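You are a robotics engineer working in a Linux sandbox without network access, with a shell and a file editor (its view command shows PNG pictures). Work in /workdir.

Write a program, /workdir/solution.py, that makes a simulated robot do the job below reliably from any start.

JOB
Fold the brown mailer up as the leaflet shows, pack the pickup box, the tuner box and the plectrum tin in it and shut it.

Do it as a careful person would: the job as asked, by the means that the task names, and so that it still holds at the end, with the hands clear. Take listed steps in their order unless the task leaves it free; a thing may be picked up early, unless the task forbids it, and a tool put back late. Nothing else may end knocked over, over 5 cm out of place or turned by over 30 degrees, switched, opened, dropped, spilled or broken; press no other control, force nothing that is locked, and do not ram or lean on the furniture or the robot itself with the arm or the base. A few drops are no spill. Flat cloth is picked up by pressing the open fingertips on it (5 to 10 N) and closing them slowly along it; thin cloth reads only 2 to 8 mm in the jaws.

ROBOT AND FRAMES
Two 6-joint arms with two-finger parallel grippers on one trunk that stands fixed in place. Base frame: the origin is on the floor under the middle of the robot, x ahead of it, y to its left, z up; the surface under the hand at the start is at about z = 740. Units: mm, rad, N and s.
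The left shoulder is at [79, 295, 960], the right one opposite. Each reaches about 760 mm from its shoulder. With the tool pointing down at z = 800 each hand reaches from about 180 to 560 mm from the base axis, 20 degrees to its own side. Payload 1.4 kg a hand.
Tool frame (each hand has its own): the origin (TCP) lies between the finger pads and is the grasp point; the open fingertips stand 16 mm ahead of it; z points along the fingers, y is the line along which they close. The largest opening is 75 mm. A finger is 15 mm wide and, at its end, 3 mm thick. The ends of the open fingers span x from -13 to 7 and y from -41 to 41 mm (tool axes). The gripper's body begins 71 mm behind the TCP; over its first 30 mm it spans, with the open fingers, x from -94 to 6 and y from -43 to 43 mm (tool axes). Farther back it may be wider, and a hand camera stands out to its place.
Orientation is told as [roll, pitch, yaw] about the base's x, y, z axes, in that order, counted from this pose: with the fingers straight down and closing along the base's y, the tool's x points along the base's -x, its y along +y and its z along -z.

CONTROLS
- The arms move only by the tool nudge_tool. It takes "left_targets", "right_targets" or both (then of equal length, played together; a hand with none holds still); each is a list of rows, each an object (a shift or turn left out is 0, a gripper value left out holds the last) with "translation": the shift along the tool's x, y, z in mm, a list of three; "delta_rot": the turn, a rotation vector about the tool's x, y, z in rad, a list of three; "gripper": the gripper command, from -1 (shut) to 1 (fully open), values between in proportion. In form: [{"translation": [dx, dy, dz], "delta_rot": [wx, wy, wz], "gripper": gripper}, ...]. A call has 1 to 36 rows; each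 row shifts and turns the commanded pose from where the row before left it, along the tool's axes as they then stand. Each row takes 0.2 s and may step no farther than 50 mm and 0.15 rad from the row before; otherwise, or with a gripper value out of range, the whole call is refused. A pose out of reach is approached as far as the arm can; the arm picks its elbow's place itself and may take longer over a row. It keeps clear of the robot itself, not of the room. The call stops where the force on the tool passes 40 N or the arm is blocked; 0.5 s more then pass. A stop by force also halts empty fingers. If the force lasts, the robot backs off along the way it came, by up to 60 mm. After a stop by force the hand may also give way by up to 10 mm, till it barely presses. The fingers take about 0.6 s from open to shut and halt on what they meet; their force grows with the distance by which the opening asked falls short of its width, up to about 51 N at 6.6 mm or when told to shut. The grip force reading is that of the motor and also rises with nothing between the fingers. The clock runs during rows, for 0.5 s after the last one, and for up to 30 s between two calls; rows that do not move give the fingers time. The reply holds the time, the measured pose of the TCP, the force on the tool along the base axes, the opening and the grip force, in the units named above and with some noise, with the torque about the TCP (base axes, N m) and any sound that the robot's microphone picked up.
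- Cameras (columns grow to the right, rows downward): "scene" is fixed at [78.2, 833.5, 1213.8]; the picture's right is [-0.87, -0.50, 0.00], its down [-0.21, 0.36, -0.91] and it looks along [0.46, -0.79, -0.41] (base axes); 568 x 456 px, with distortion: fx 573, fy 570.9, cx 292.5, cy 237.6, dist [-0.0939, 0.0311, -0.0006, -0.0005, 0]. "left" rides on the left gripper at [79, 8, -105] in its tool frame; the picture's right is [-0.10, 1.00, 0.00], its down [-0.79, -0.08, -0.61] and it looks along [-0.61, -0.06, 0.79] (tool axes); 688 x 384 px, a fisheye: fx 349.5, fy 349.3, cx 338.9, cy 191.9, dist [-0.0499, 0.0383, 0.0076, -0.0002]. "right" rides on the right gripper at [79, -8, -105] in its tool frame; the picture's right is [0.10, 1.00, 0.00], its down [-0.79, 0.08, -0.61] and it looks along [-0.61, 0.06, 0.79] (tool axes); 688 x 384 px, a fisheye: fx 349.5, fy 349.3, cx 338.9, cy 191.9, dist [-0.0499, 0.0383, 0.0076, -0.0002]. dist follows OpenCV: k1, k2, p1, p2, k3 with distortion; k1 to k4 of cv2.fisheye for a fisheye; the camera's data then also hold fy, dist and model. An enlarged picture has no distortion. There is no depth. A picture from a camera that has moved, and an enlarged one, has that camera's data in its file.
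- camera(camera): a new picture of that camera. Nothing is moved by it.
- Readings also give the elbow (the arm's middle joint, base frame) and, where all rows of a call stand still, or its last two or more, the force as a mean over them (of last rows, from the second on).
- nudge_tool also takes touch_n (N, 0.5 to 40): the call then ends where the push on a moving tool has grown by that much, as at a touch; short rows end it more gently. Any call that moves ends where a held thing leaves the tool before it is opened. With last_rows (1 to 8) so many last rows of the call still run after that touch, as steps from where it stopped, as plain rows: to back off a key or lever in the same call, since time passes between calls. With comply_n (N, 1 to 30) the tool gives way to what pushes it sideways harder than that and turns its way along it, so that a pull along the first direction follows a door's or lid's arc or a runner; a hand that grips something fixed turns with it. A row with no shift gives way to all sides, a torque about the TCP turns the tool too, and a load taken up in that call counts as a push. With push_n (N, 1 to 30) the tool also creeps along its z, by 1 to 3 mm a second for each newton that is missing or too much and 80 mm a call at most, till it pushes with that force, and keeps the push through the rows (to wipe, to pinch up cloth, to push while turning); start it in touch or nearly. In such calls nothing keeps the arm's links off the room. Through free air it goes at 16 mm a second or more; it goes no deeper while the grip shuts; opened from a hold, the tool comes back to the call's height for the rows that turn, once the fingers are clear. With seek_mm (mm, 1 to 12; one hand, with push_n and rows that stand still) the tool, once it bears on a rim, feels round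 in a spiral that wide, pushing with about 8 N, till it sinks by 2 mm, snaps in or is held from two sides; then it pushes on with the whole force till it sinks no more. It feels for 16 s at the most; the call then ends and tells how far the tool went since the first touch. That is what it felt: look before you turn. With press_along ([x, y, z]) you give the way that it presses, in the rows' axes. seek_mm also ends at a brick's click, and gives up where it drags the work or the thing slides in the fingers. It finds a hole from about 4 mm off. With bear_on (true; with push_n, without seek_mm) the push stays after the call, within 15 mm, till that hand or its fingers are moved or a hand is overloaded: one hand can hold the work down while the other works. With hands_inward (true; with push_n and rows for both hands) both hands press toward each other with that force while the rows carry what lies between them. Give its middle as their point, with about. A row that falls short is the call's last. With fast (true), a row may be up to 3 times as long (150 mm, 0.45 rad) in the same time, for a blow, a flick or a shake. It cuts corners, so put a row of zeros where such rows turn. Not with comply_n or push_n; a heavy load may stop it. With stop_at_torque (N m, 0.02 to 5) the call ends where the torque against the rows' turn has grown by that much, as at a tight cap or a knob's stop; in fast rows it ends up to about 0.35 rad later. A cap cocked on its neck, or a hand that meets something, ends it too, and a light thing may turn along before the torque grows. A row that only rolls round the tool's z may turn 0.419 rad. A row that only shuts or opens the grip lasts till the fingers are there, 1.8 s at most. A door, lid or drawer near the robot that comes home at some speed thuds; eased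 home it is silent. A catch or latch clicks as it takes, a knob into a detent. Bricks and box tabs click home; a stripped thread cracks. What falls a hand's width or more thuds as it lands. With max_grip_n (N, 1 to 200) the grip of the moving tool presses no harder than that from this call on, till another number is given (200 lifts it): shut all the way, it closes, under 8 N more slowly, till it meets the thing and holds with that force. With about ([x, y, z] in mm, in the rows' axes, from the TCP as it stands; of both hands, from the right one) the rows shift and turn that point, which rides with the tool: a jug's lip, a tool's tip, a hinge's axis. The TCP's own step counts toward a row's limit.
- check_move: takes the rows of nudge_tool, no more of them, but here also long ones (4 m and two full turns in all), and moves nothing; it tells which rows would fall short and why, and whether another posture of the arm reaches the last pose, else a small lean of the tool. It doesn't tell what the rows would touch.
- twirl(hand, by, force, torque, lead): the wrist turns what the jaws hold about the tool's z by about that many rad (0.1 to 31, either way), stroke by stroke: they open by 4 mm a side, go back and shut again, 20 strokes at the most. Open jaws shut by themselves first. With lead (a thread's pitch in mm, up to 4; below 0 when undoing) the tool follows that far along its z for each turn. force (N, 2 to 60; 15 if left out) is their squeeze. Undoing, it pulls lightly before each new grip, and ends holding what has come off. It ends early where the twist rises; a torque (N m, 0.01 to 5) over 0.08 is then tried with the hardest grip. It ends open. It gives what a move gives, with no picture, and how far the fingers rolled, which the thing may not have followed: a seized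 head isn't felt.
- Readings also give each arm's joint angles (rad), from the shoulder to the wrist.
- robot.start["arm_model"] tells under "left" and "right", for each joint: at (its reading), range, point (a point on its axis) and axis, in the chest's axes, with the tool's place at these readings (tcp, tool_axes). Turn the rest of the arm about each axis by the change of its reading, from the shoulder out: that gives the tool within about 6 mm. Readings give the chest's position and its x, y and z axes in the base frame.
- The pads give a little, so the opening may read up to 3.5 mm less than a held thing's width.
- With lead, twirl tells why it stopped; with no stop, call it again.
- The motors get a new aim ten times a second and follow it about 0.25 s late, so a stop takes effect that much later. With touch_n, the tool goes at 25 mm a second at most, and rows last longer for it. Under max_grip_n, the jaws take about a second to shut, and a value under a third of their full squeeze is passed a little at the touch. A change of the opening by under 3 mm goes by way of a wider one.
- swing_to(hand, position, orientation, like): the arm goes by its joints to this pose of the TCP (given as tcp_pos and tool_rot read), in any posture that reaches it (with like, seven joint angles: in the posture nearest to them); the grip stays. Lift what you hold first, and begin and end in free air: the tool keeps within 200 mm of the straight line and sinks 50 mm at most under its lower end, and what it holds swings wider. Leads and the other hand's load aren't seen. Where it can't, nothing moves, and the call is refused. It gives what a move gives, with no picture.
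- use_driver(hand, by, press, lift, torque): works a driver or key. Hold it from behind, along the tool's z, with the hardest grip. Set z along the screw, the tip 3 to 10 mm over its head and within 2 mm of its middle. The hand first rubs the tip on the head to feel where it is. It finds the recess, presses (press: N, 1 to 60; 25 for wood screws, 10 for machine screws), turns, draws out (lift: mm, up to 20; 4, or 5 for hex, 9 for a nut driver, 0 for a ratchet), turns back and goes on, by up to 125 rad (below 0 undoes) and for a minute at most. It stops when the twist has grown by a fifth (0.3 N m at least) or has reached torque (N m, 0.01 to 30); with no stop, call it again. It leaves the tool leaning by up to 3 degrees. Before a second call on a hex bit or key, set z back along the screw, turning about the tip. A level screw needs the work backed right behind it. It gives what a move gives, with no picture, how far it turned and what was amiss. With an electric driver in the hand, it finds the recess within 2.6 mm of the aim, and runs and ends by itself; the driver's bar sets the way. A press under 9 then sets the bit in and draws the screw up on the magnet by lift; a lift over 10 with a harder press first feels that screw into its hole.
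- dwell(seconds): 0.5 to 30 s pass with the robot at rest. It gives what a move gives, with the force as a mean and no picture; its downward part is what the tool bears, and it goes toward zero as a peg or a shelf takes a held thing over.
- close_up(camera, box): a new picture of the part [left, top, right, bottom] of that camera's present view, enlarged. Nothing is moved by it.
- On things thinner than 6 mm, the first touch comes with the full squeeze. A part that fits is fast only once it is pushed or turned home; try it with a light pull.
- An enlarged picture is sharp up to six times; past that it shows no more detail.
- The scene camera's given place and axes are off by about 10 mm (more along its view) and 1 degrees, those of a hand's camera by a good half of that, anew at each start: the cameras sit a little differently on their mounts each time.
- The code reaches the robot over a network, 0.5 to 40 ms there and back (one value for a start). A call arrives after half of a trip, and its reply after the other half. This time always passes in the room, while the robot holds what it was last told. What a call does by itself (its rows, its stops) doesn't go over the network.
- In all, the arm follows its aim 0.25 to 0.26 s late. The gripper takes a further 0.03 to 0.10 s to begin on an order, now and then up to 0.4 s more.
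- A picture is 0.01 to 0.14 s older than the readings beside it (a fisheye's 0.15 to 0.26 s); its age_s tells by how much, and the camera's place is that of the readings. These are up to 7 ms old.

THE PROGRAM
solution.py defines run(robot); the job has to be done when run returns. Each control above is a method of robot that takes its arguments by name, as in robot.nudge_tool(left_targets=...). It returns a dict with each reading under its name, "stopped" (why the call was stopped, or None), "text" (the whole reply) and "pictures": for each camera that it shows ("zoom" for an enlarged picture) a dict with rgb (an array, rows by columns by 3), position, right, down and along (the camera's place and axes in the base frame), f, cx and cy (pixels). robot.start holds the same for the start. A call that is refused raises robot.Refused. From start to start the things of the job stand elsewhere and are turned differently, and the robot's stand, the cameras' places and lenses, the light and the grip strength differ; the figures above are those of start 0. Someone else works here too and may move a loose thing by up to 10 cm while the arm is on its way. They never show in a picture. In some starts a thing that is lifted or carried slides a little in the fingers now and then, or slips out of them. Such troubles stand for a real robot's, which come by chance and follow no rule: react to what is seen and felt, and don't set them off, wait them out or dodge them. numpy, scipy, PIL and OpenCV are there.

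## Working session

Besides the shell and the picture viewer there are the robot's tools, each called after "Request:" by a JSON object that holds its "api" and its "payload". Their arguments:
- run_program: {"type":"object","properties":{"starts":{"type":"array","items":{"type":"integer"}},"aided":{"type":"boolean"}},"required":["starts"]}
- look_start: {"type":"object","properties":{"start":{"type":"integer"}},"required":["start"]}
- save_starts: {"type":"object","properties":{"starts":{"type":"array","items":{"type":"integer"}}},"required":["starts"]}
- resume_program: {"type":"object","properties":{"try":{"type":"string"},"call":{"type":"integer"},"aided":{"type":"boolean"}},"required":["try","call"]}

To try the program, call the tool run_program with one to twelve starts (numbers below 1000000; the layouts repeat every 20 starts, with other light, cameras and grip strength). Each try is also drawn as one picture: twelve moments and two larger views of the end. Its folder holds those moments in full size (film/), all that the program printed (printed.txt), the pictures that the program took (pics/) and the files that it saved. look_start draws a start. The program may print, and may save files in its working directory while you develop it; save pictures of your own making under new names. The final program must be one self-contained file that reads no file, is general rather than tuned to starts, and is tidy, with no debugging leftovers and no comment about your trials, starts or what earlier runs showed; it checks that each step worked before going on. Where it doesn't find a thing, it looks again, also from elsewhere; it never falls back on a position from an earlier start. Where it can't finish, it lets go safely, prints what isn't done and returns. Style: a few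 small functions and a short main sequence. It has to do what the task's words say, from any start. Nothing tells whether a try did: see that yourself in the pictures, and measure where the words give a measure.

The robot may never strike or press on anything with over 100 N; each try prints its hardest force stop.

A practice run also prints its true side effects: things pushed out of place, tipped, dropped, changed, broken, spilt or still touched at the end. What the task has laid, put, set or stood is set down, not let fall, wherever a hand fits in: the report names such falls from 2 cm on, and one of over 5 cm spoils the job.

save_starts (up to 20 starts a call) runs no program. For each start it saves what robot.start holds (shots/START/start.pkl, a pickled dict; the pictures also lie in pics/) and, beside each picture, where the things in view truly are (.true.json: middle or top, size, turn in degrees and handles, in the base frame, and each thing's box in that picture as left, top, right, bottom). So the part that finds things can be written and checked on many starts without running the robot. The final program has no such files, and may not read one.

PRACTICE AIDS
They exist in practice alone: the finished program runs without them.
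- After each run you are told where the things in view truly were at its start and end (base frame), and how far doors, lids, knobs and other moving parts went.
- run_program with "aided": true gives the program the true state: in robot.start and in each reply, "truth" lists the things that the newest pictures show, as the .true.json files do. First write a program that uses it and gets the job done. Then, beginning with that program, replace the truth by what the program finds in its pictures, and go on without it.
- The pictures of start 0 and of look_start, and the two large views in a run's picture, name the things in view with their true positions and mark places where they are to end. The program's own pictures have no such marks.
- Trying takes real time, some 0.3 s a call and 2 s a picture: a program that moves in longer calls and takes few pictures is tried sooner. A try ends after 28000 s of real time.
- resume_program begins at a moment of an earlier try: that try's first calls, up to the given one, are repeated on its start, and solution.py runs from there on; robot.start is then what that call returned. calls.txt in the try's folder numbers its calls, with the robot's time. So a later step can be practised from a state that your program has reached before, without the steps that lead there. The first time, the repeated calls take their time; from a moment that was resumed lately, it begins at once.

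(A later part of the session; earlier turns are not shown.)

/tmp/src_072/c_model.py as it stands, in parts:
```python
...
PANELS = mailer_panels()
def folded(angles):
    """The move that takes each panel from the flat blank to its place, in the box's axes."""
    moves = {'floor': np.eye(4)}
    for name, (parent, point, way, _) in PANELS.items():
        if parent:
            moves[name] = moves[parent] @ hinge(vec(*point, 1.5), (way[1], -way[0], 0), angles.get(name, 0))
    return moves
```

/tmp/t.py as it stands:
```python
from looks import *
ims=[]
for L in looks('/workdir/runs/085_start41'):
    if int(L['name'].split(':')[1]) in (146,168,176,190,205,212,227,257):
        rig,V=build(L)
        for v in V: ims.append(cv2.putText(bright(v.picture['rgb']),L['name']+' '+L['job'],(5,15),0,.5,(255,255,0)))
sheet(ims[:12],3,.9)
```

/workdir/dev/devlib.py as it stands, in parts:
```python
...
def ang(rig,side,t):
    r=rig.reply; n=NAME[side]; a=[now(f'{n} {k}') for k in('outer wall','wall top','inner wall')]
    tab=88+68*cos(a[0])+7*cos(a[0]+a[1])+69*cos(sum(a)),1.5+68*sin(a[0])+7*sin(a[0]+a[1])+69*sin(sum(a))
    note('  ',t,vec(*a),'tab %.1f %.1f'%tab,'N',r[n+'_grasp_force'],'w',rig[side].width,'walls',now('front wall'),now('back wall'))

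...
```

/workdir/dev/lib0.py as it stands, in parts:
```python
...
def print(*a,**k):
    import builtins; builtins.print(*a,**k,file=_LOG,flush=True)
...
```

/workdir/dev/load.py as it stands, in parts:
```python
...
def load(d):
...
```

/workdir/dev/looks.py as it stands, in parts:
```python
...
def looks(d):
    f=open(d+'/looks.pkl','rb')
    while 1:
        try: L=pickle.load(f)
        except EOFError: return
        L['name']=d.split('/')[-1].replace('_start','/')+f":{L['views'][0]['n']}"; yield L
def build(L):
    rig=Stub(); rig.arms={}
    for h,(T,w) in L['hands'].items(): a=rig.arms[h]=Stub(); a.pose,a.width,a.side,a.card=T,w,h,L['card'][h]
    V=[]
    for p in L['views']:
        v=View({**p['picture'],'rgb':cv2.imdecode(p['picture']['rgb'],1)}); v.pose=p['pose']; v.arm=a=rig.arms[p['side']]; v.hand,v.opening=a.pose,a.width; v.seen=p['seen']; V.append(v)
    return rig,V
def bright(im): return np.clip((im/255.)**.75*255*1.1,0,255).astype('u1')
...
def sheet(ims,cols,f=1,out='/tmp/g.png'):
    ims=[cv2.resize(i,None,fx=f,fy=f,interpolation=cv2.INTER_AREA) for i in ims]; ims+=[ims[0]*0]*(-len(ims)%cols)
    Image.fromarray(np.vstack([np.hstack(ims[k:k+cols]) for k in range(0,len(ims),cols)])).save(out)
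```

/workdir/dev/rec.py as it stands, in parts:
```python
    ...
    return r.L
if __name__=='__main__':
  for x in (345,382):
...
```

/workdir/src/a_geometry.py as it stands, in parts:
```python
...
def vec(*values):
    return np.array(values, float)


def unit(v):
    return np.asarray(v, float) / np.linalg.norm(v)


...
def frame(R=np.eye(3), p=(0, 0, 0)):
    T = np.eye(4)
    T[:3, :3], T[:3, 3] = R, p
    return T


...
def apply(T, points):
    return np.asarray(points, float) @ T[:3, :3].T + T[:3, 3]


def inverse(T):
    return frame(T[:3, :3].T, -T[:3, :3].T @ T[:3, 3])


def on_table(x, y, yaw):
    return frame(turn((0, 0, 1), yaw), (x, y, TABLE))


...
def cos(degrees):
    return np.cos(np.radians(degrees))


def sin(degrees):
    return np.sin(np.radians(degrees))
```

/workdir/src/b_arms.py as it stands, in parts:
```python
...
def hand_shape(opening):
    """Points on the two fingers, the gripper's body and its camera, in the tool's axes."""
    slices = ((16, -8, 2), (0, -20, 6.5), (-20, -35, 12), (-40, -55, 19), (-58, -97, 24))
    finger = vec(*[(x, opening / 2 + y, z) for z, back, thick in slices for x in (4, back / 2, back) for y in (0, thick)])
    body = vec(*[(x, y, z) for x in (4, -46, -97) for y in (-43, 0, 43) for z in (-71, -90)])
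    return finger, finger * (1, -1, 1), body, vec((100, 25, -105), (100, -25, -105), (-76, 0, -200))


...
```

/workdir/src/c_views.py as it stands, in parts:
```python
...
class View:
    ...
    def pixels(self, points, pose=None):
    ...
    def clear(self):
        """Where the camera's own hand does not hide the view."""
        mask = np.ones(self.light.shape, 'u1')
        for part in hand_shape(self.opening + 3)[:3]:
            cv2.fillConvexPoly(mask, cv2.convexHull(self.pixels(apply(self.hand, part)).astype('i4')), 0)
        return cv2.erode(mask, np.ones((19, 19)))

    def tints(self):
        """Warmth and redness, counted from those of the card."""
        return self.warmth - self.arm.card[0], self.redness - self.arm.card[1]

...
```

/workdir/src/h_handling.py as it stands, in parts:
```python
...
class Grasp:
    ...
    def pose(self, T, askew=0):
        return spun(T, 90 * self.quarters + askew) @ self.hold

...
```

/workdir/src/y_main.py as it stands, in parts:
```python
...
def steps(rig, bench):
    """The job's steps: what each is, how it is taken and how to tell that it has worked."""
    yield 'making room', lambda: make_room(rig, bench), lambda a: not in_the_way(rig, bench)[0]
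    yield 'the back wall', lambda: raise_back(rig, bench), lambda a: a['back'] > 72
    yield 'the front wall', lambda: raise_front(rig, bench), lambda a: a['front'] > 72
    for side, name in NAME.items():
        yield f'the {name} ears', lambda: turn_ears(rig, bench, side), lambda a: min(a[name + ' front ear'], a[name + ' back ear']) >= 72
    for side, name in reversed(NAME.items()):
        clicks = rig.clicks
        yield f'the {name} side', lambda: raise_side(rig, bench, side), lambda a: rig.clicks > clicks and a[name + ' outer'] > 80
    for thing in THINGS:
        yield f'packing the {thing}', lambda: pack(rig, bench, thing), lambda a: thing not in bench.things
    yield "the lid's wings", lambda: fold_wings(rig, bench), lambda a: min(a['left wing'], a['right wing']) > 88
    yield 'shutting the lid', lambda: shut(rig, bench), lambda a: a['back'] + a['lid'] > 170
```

View /tmp/g.png

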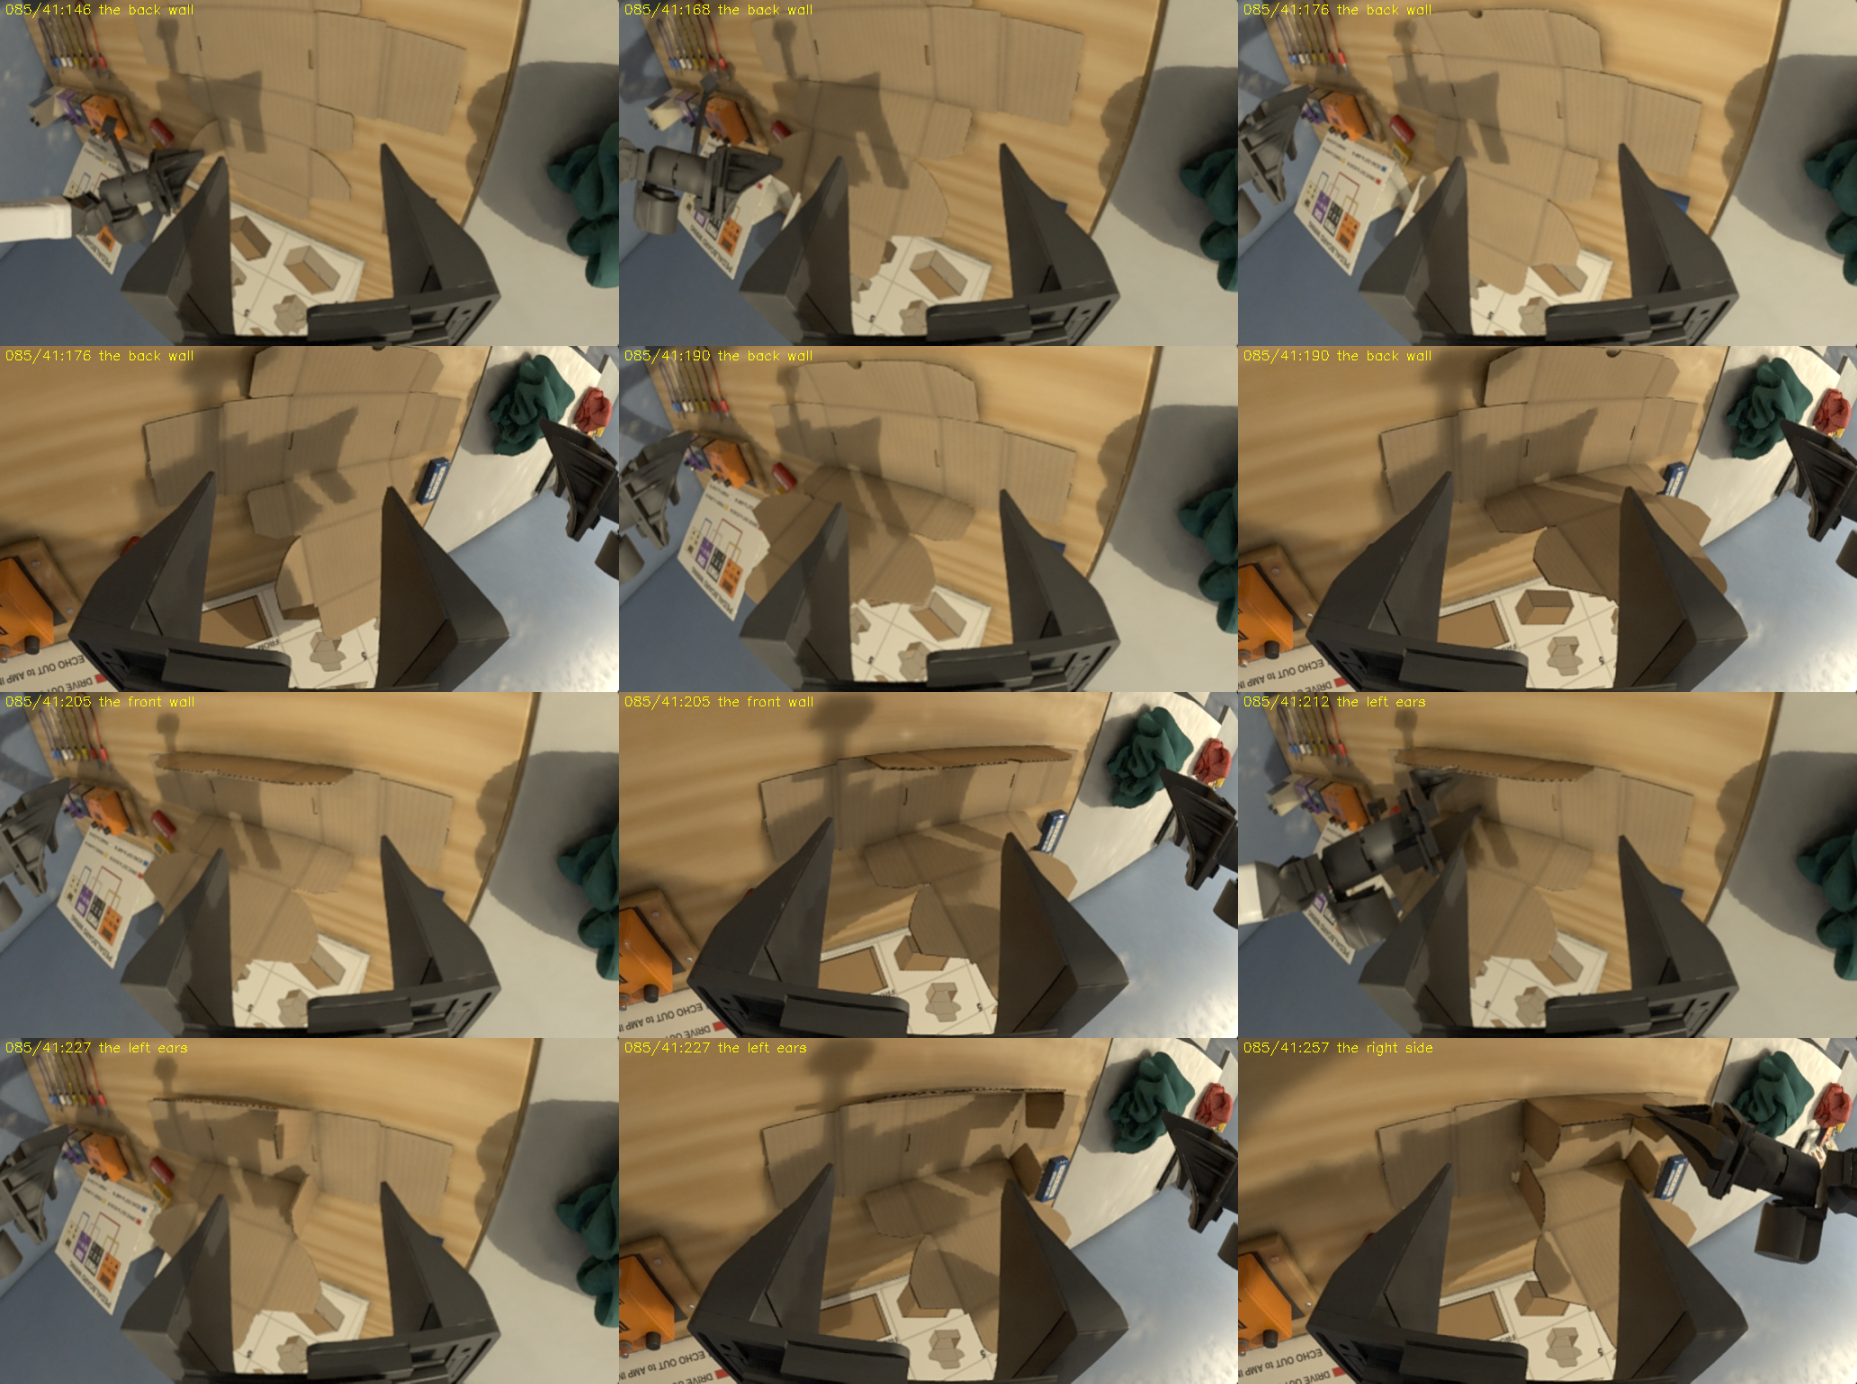

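```bash
cd /workdir; sed -i 's/(146,168,176,190,205,212,227,257)/(293,308,335,411,429,441,463,484)/; s/sheet(ims\[:12\],3,.9)/sheet(ims[:8]+ims[9:13],3,.9)/' /tmp/t.py; dev/py /tmp/t.py
```

```text
(no output)
```

View /tmp/g.png

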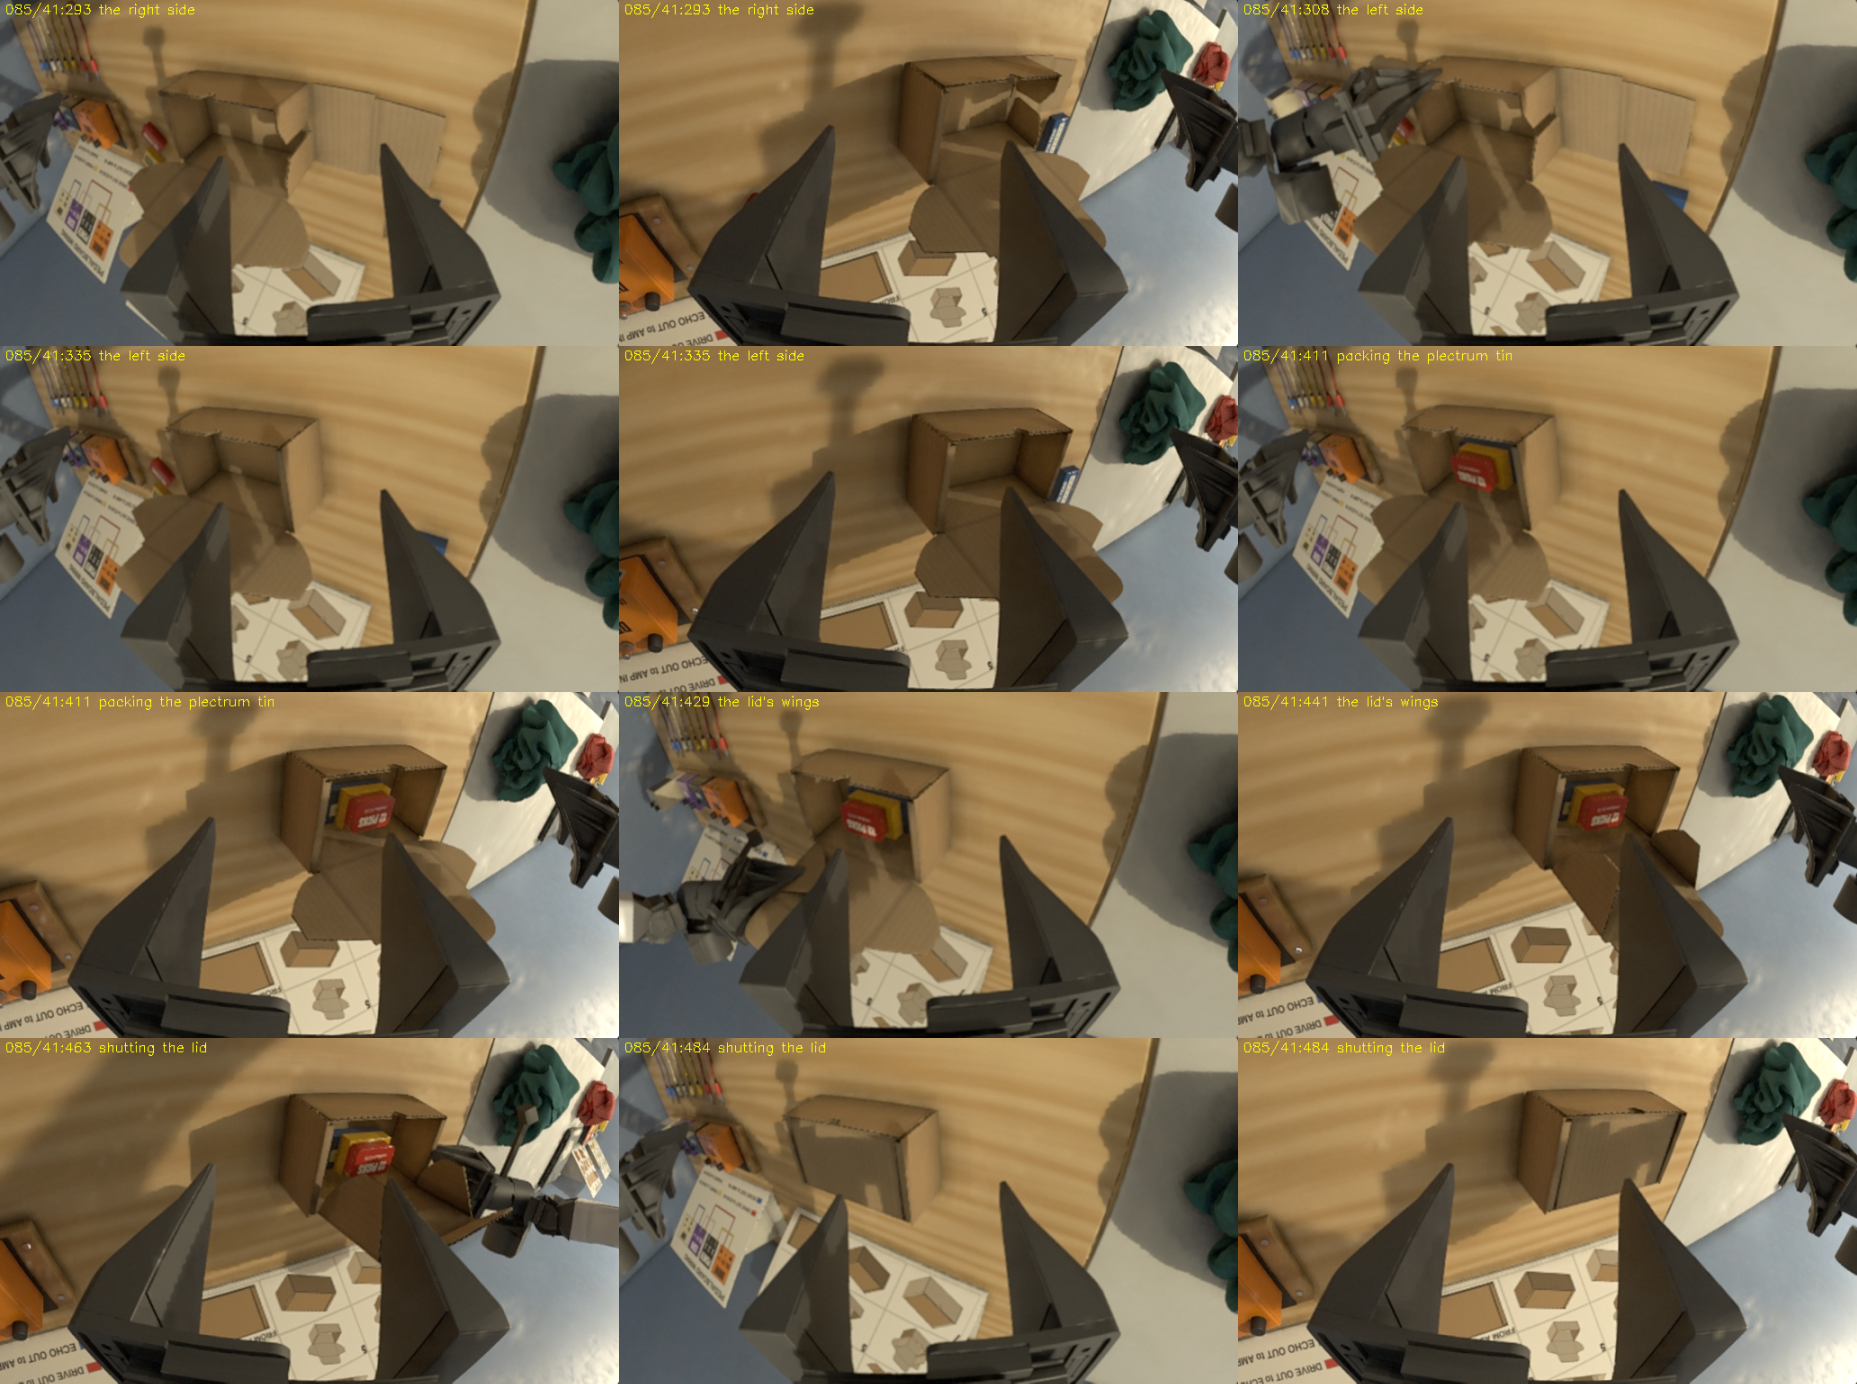

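```bash
cd /workdir; cat dev/load.py; cat > /tmp/m.py <<'E'
from looks import *
NAMES=list(PANELS)
def edge_table():
    rows=[]
    for k,(name,(parent,point,way,outline)) in enumerate(PANELS.items()):
        ring=np.array(outline,float)
        for a,b in zip(ring,np.roll(ring,-1,0)):
            n=int(np.linalg.norm(b-a)//6)
            for j in range(n):
                p=a+(b-a)*(j+.5)/n; t=unit(b-a); o=vec(t[1],-t[0]); o*=np.sign(o@(p-ring.mean(0)))
                rows.append((k,*p,*t,*o))
    return np.array(rows)
ET=edge_table()
BLANK=np.full((420,480),-1,'i2')
for k,(_,_,_,o) in enumerate(PANELS.values()): cv2.fillPoly(BLANK,[np.int32((np.array(o)+(125,240))[:,::-1]*8)],k,8,3)
def lab(p): return BLANK[np.clip(p[...,0]+125.5,0,419).astype(int),np.clip(p[...,1]+240.5,0,479).astype(int)]
NB=lab(ET[:,1:3]+1.6*ET[:,5:7]); OWN=ET[:,0].astype(int)
PAR=np.array([NAMES.index(PANELS[n][0]) if PANELS[n][0] else -9 for n in NAMES])
CREASE=NB==PAR[OWN]; keep=~((NB>=0)&(PAR[NB]==OWN)); ET,OWN,CREASE,NB=ET[keep],OWN[keep],CREASE[keep],NB[keep]
def edges(v,box,ang):
    M=np.array(list(folded(ang).values())); eye=apply(inverse(box),v.pose[:3,3])
    Mi=np.linalg.inv(M); E=Mi[:,:3,:3]@eye+Mi[:,:3,3]
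    R=M[OWN,:3,:3]; face=np.sign(E[OWN,2]-1.5)
    P=np.einsum('nij,nj->ni',R,np.c_[ET[:,1:3],1.5+1.5*face])+M[OWN,:3,3]
    T=np.einsum('nij,nj->ni',R[:,:,:2],ET[:,3:5]); O=np.einsum('nij,nj->ni',R[:,:,:2],ET[:,5:7])
    Q=P@Mi[:,:3,:3].transpose(0,2,1)+Mi[:,None,:3,3]; D=E[:,None]-Q; s=(1.5-Q[...,2])/D[...,2]
    hid=((lab(Q+s[...,None]*D)==np.arange(len(M))[:,None])&(s>.012)&(s<1)).any(0)
    return apply(box,P),T@box[:3,:3].T,O@box[:3,:3].T,~hid
def mask(v,rig):
    m=v.clear(); o=rig.arms[-v.arm.side]; a,b,c,d=hand_shape(o.width)
    for part in (a,b,np.vstack([c,d,[(-44,45,-260),(-44,-45,-260)]])): cv2.fillConvexPoly(m,cv2.convexHull(v.pixels(apply(o.pose,part)).astype('i4')),0)
    return m
if __name__=='__main__':
    print(len(ET),CREASE.sum()); ims=[]
    for L in looks('/workdir/runs/085_start44'):
        if len(ims)<4 and (L['job'],len(L['views'])) in (('the right ears',1),('the left side',1),('shutting the lid',1)) and L['job'] not in S.setdefault('j',[]) or L['job']=='shutting the lid' and len(L['views'])==2:
            S['j'].append(L['job']); rig,V=build(L); v=V[0]; im=cv2.resize(bright(v.picture['rgb']),None,fx=2,fy=2,interpolation=cv2.INTER_CUBIC); m=mask(v,rig)
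            P,T,O,vis=edges(v,*L['true']); px=v.pixels(P)
            for p,c,ok in zip(px,CREASE,vis):
                if ok and 0<p[0]<687 and 0<p[1]<383: cv2.circle(im,np.int32((p*2+.5)*8),8,(0,255,0) if not c else (0,255,255),-1,cv2.LINE_AA,3) if m[int(p[1]),int(p[0])] else 0
            ims.append(im[:640,230:1150])
    sheet(ims,2)
E
dev/py /tmp/m.py
```

```text
import sys; sys.path.insert(0,'/workdir/dev')
from clear import *
from PIL import Image
def load(d):
    D=pickle.load(open(d+'/views.pkl','rb')); st=pickle.load(open(f"/workdir/shots/{int(d.split('start')[1])%20}/start.pkl",'rb'))
    arms={s:Arm(s,st) for s in NAME}; V=[]
    for s in NAME: arms[s].errors=D['errors'][s]
    for p in D['V']:
        v=View(p['picture']); v.pose=p['pose']; v.arm=a=arms[p['side']]; v.opening=75; v.hand=v.pose@inverse(a.true_camera(a.joints,View(st['pictures'][a.name]).given))@a.pose; V.append(v)
    for v in V[-2:]:
        g=apply(D['box'],grid(np.arange(-45,110,5),np.arange(-70,70,5),3)); v.arm.card=[np.nanmedian(v.sample(m,g)) for m in(v.warmth,v.redness)]
    return D,arms,V
RUNS=sorted(glob.glob('/workdir/runs/073_start*'),key=lambda d:int(d.split('start')[1]))
def things_of(V): return {n:max((sight_thing(v,n) for v in V),key=lambda b:b[0])[1] for n in THINGS}
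def px(X): return np.int32(np.c_[(700-X[:,1])/3,(800-X[:,0])/3])
def draw(im,T,size,col,w=1): cv2.polylines(im,[px(apply(T,corners(size)[[0,2,6,4]]))],True,col,w)
def drawblank(im,B,col): cv2.polylines(im,[px(apply(B,[(u,v,0) for u,v in mirrored(OUTLINE)]))],True,col,1)
def drawroom(R):
    g=grid(np.arange(800,100,-3),np.arange(700,-700,-3),740); r=R.at(g)
    return np.ascontiguousarray(np.dstack([np.where(r>0,np.clip(170+r*2,0,255),90)]*3).astype('u1'))
607 271
```

View /tmp/g.png

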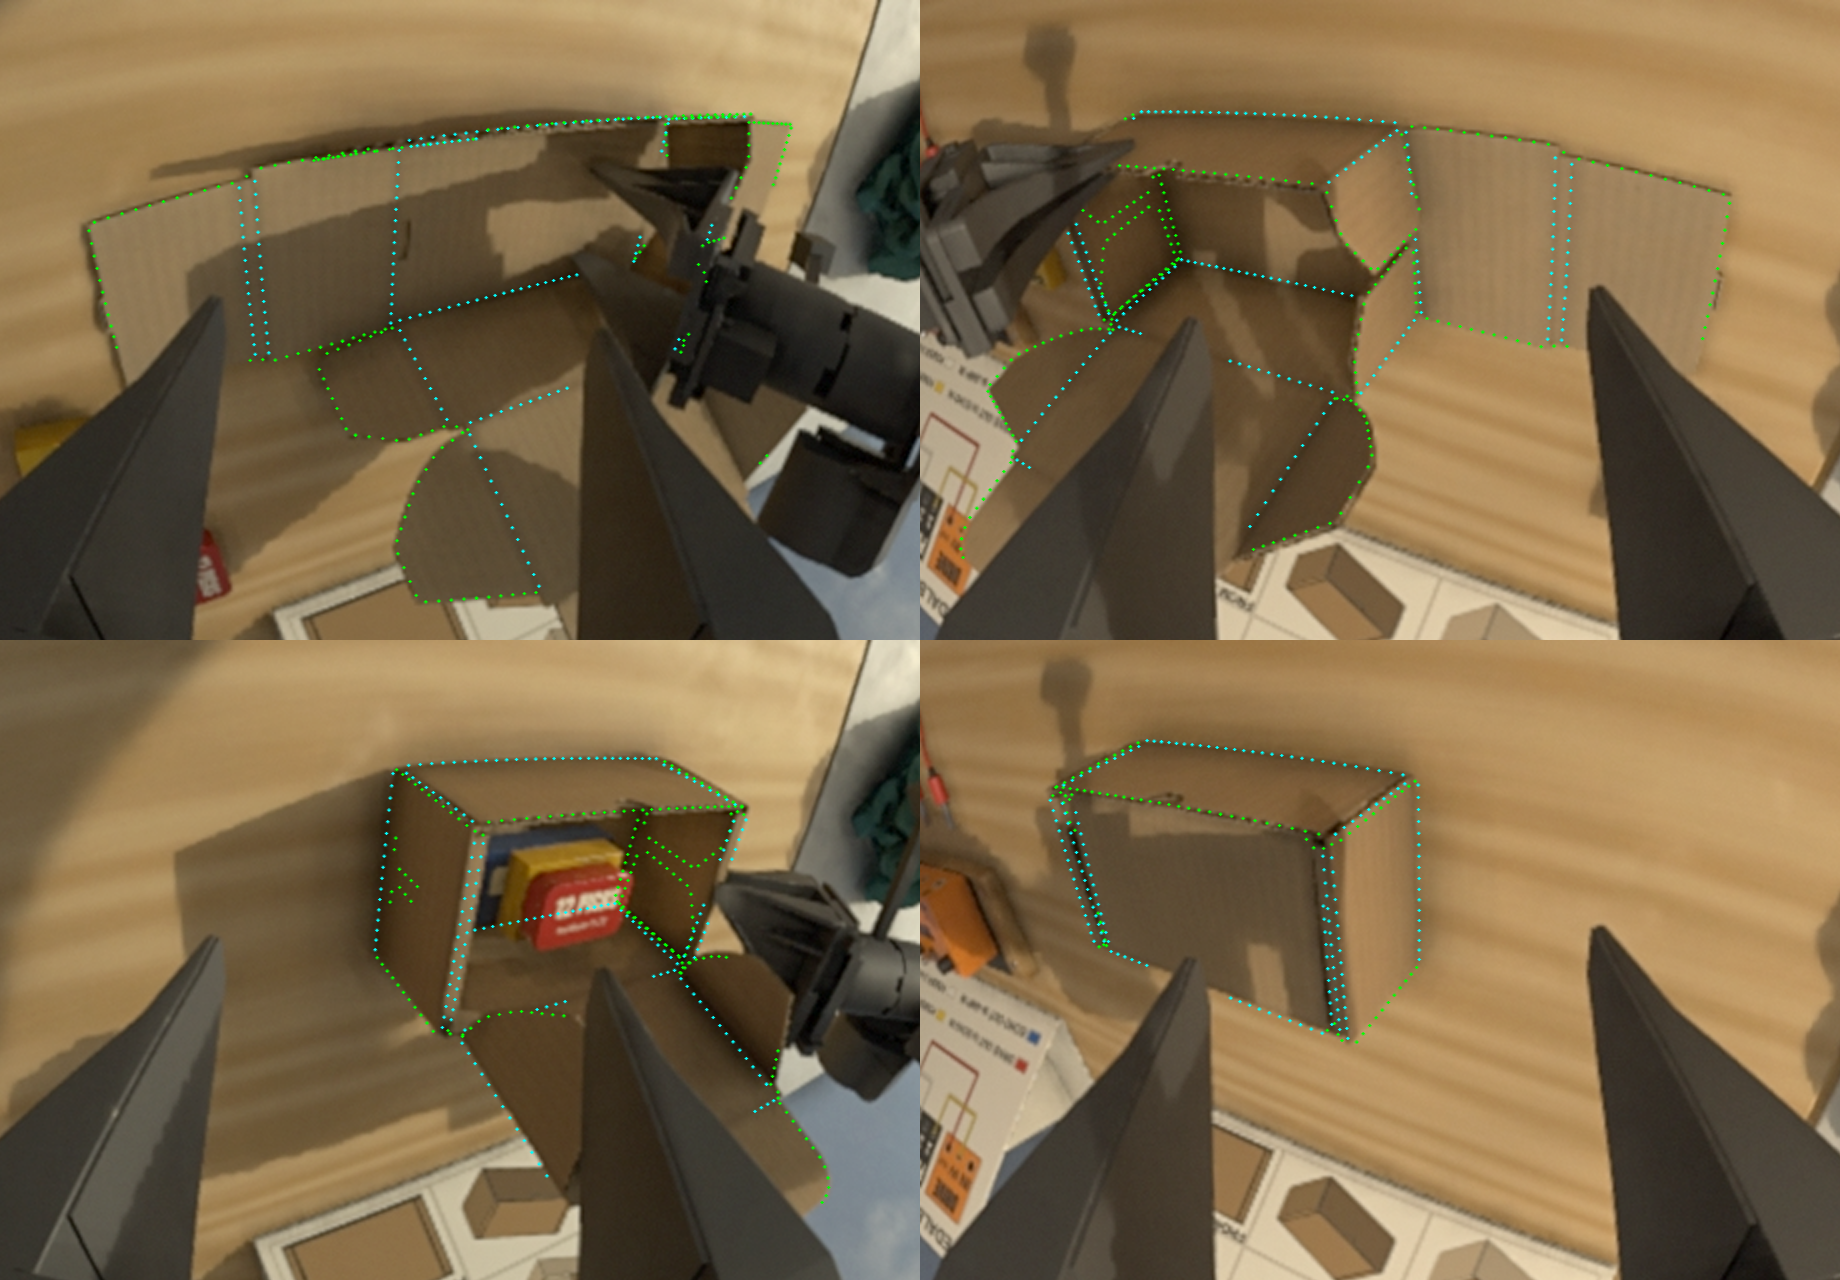

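```bash
cd /workdir; sed -i 's/&(s>.012)&(s<1))/\&(s>.003)\&(s<1)\&(OWN!=np.arange(len(M))[:,None]))/' /tmp/m.py; cp /tmp/m.py dev/m.py; cat > /tmp/f.py <<'E'
from m import *
import time
rs=np.random.RandomState(0); X=[];Y=[];K=[]
off=np.arange(-8,9); t0=time.time()
def prof(v,m,box,ang,true):
    P,T,O,vis=edges(v,box,ang); px=v.pixels(P); t=v.pixels(P+T)-px; ln=np.linalg.norm(t,axis=1); t/=ln[:,None]; n=t[:,::-1]*[1,-1]; n*=np.sign(((v.pixels(P+O)-px)*n).sum(1))[:,None]
    ok=vis&(px>10).all(1)&(px<(677,373)).all(1)&(ln>.4); ok[ok]=m[px[ok,1].astype(int),px[ok,0].astype(int)]>0
    fold=np.array([abs(ang.get(k,0)) for k in NAMES])[OWN]
    G=(px[ok,None,None]+n[ok,None,None]*off[:,None,None]+t[ok,None,None]*np.array([-4,-2,0,2,4])[:,None]).astype('f4').reshape(ok.sum(),-1,2)
    if not ok.any(): return
    w,r=v.tints()
    X.append(np.stack([cv2.remap(im.astype('f4'),G,None,cv2.INTER_LINEAR).reshape(-1,17,5) for im in (v.light,w,r)],1).astype('f2')); Y.append(np.full(ok.sum(),true)); K.append(np.where(CREASE,np.where(fold>25,1,2),0)[ok])
for d in sorted(glob.glob('/workdir/runs/08[25]_start*')):
    for i,L in enumerate(looks(d)):
        if rs.rand()>.3: continue
        rig,V=build(L)
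        for v in V:
            m=mask(v,rig); box,ang=L['true']; prof(v,m,box,ang,1)
            a=rs.rand()*6.3; r=rs.uniform(8,25)
            prof(v,m,box@on_table(r*np.cos(a),r*np.sin(a),rs.randn()*4)@frame(p=(0,0,-740)),{k:x+rs.randn()*15*(x>5) for k,x in ang.items()},0)
X,Y,K=map(np.concatenate,(X,Y,K)); np.savez('/tmp/prof.npz',X=X,Y=Y,K=K); print(X.shape,time.time()-t0)
E
dev/py /tmp/f.py; cat > /tmp/g.py <<'E'
import numpy as np
from scipy.stats import rankdata
np.set_printoptions(precision=3,suppress=True,linewidth=200)
D=np.load('/tmp/prof.npz'); X=D['X'].astype('f4'); Y=D['Y']; K=D['K']; P=X.mean(3); L,W,R=P[:,0],P[:,1],P[:,2]
def auc(f,s): r=rankdata(f[s]); y=Y[s]; return (r[y==1].mean()-(y.sum()+1)/2)/(y==0).sum()
def st(A,a,b,c=0): return A[:,8+a+c:9+b+c].mean(1)-A[:,8-b+c:9-a+c].mean(1)
F={'|dL|1':abs(st(L,1,1)),'|dL|12':abs(st(L,1,2)),'|dL|24':abs(st(L,2,4)),'dL24':st(L,2,4),'dW13':st(W,1,3),'dW25':st(W,2,5),'dW38':st(W,3,8),'|dW|13':abs(st(W,1,3)),'|dW|25':abs(st(W,2,5)),'dR25':st(R,2,5),'|dR|13':abs(st(R,1,3)),
 'line':(L[:,4:6].mean(1)+L[:,12:14].mean(1))/2-L[:,7:10].mean(1),'line min':np.minimum(L[:,4:6].mean(1),L[:,12:14].mean(1))-L[:,7:11].min(1),
 'maxgrad':abs(np.diff(L,axis=1))[:,6:11].max(1),'tv':abs(np.diff(L,axis=1))[:,6:11].sum(1),'tvW':abs(np.diff(W,axis=1))[:,6:11].sum(1),'along':abs(np.diff(X[:,0,6:11],axis=2)).mean((1,2)),
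 'peak':abs(np.diff(L,axis=1))[:,6:11].mean(1)-abs(np.diff(L,axis=1))[:,[0,1,2,3,13,14,15]].mean(1),
 'curv':abs(np.diff(L,2,axis=1))[:,5:11].mean(1),'Win':W[:,2:6].mean(1),'Wout':W[:,11:15].mean(1),'Rin':R[:,2:6].mean(1)}
for k,f in F.items(): print(f'{k:9}',np.array([auc(f,K==c) for c in range(3)]),np.percentile(f[(K==0)&(Y==1)],[5,25,50,75,95]),np.percentile(f[(K==0)&(Y==0)],[5,25,50,75,95]))
for c in range(3): print(c,(K==c).sum(),'\n',np.median(abs(np.diff(L,axis=1))[(K==c)&(Y==1)],0),'\n',np.median((L-L[:,2:3])[(K==c)&(Y==1)],0),'\n',np.median(W[(K==c)&(Y==1)],0))
E
python3 /tmp/g.py
```

```text
(188408, 3, 17, 5) 32.00429344177246
|dL|1     [0.796 0.777 0.651] [0.008 0.048 0.118 0.243 0.514] [0.001 0.006 0.02  0.057 0.225]
|dL|12    [0.786 0.764 0.626] [0.012 0.066 0.156 0.315 0.669] [0.002 0.009 0.03  0.084 0.305]
|dL|24    [0.737 0.715 0.552] [0.016 0.089 0.212 0.463 0.933] [0.003 0.018 0.062 0.161 0.5  ]
dL24      [0.533 0.65  0.52 ] [-0.592 -0.15   0.04   0.295  0.871] [-0.296 -0.037  0.01   0.082  0.385]
dW13      [0.529 0.344 0.457] [-0.33  -0.103  0.014  0.08   0.168] [-0.119 -0.015 -0.001  0.015  0.098]
dW25      [0.523 0.374 0.467] [-0.404 -0.145  0.014  0.102  0.199] [-0.19  -0.023 -0.     0.025  0.14 ]
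dW38      [0.514 0.392 0.48 ] [-0.423 -0.166  0.012  0.107  0.21 ] [-0.256 -0.034 -0.     0.038  0.171]
|dW|13    [0.802 0.743 0.534] [0.008 0.041 0.087 0.158 0.343] [0.001 0.006 0.015 0.045 0.171]
|dW|25    [0.767 0.708 0.493] [0.009 0.052 0.113 0.199 0.419] [0.001 0.008 0.024 0.07  0.252]
dR25      [0.49  0.35  0.491] [-0.185 -0.075  0.001  0.034  0.073] [-0.089 -0.011 -0.     0.011  0.057]
|dR|13    [0.784 0.742 0.533] [0.003 0.016 0.035 0.067 0.156] [0.001 0.003 0.007 0.019 0.079]
line      [0.615 0.652 0.832] [-0.263 -0.042  0.042  0.15   0.331] [-0.14  -0.021 -0.001  0.019  0.185]
line min  [0.587 0.613 0.807] [-0.422 -0.092  0.001  0.108  0.308] [-0.254 -0.061 -0.016  0.001  0.106]
maxgrad   [0.835 0.82  0.733] [0.02  0.063 0.127 0.211 0.366] [0.003 0.008 0.021 0.058 0.201]
tv        [0.831 0.817 0.749] [0.056 0.171 0.347 0.575 0.987] [0.008 0.023 0.064 0.168 0.529]
tvW       [0.852 0.796 0.675] [0.038 0.098 0.162 0.255 0.464] [0.006 0.014 0.03  0.077 0.26 ]
along     [0.635 0.576 0.471] [0.009 0.02  0.036 0.068 0.162] [0.004 0.01  0.022 0.05  0.167]
peak      [0.834 0.773 0.726] [-0.011  0.016  0.047  0.093  0.173] [-0.056 -0.012 -0.001  0.008  0.076]
curv      [0.854 0.844 0.791] [0.007 0.021 0.046 0.077 0.129] [0.001 0.003 0.006 0.017 0.064]
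Win       [0.48  0.533 0.453] [-0.023  0.009  0.058  0.212  0.428] [-0.189  0.016  0.088  0.185  0.43 ]
Wout      [0.496 0.461 0.45 ] [-0.304  0.028  0.104  0.166  0.378] [-0.268  0.021  0.1    0.18   0.426]
Rin       [0.499 0.554 0.461] [-0.01   0.005  0.03   0.1    0.202] [-0.08   0.007  0.036  0.078  0.202]
0 95548 
 [0.005 0.006 0.007 0.007 0.009 0.015 0.032 0.055 0.066 0.064 0.05  0.034 0.023 0.018 0.016 0.014] 
 [-0.001 -0.001  0.     0.001  0.002  0.004  0.004 -0.001 -0.013 -0.017  0.001  0.03   0.055  0.072  0.087  0.099  0.109] 
 [0.063 0.062 0.061 0.059 0.058 0.057 0.061 0.073 0.089 0.097 0.101 0.101 0.102 0.103 0.104 0.104 0.103]
1 45150 
 [0.023 0.025 0.027 0.032 0.036 0.039 0.046 0.071 0.08  0.065 0.045 0.033 0.026 0.022 0.019 0.017] 
 [ 0.029  0.014  0.    -0.017 -0.038 -0.065 -0.084 -0.071 -0.021  0.054  0.113  0.157  0.194  0.227  0.255  0.279  0.301] 
 [0.232 0.227 0.22  0.212 0.204 0.204 0.206 0.193 0.164 0.137 0.13  0.133 0.135 0.134 0.134 0.135 0.136]
2 47710 
 [0.005 0.006 0.009 0.014 0.02  0.023 0.023 0.02  0.02  0.022 0.022 0.019 0.014 0.009 0.007 0.006] 
 [ 0.004  0.002  0.    -0.005 -0.017 -0.036 -0.059 -0.076 -0.084 -0.078 -0.059 -0.037 -0.02  -0.011 -0.005 -0.002 -0.002] 
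 [0.019 0.018 0.015 0.013 0.011 0.012 0.015 0.018 0.018 0.015 0.012 0.01  0.011 0.013 0.016 0.019 0.02 ]
```

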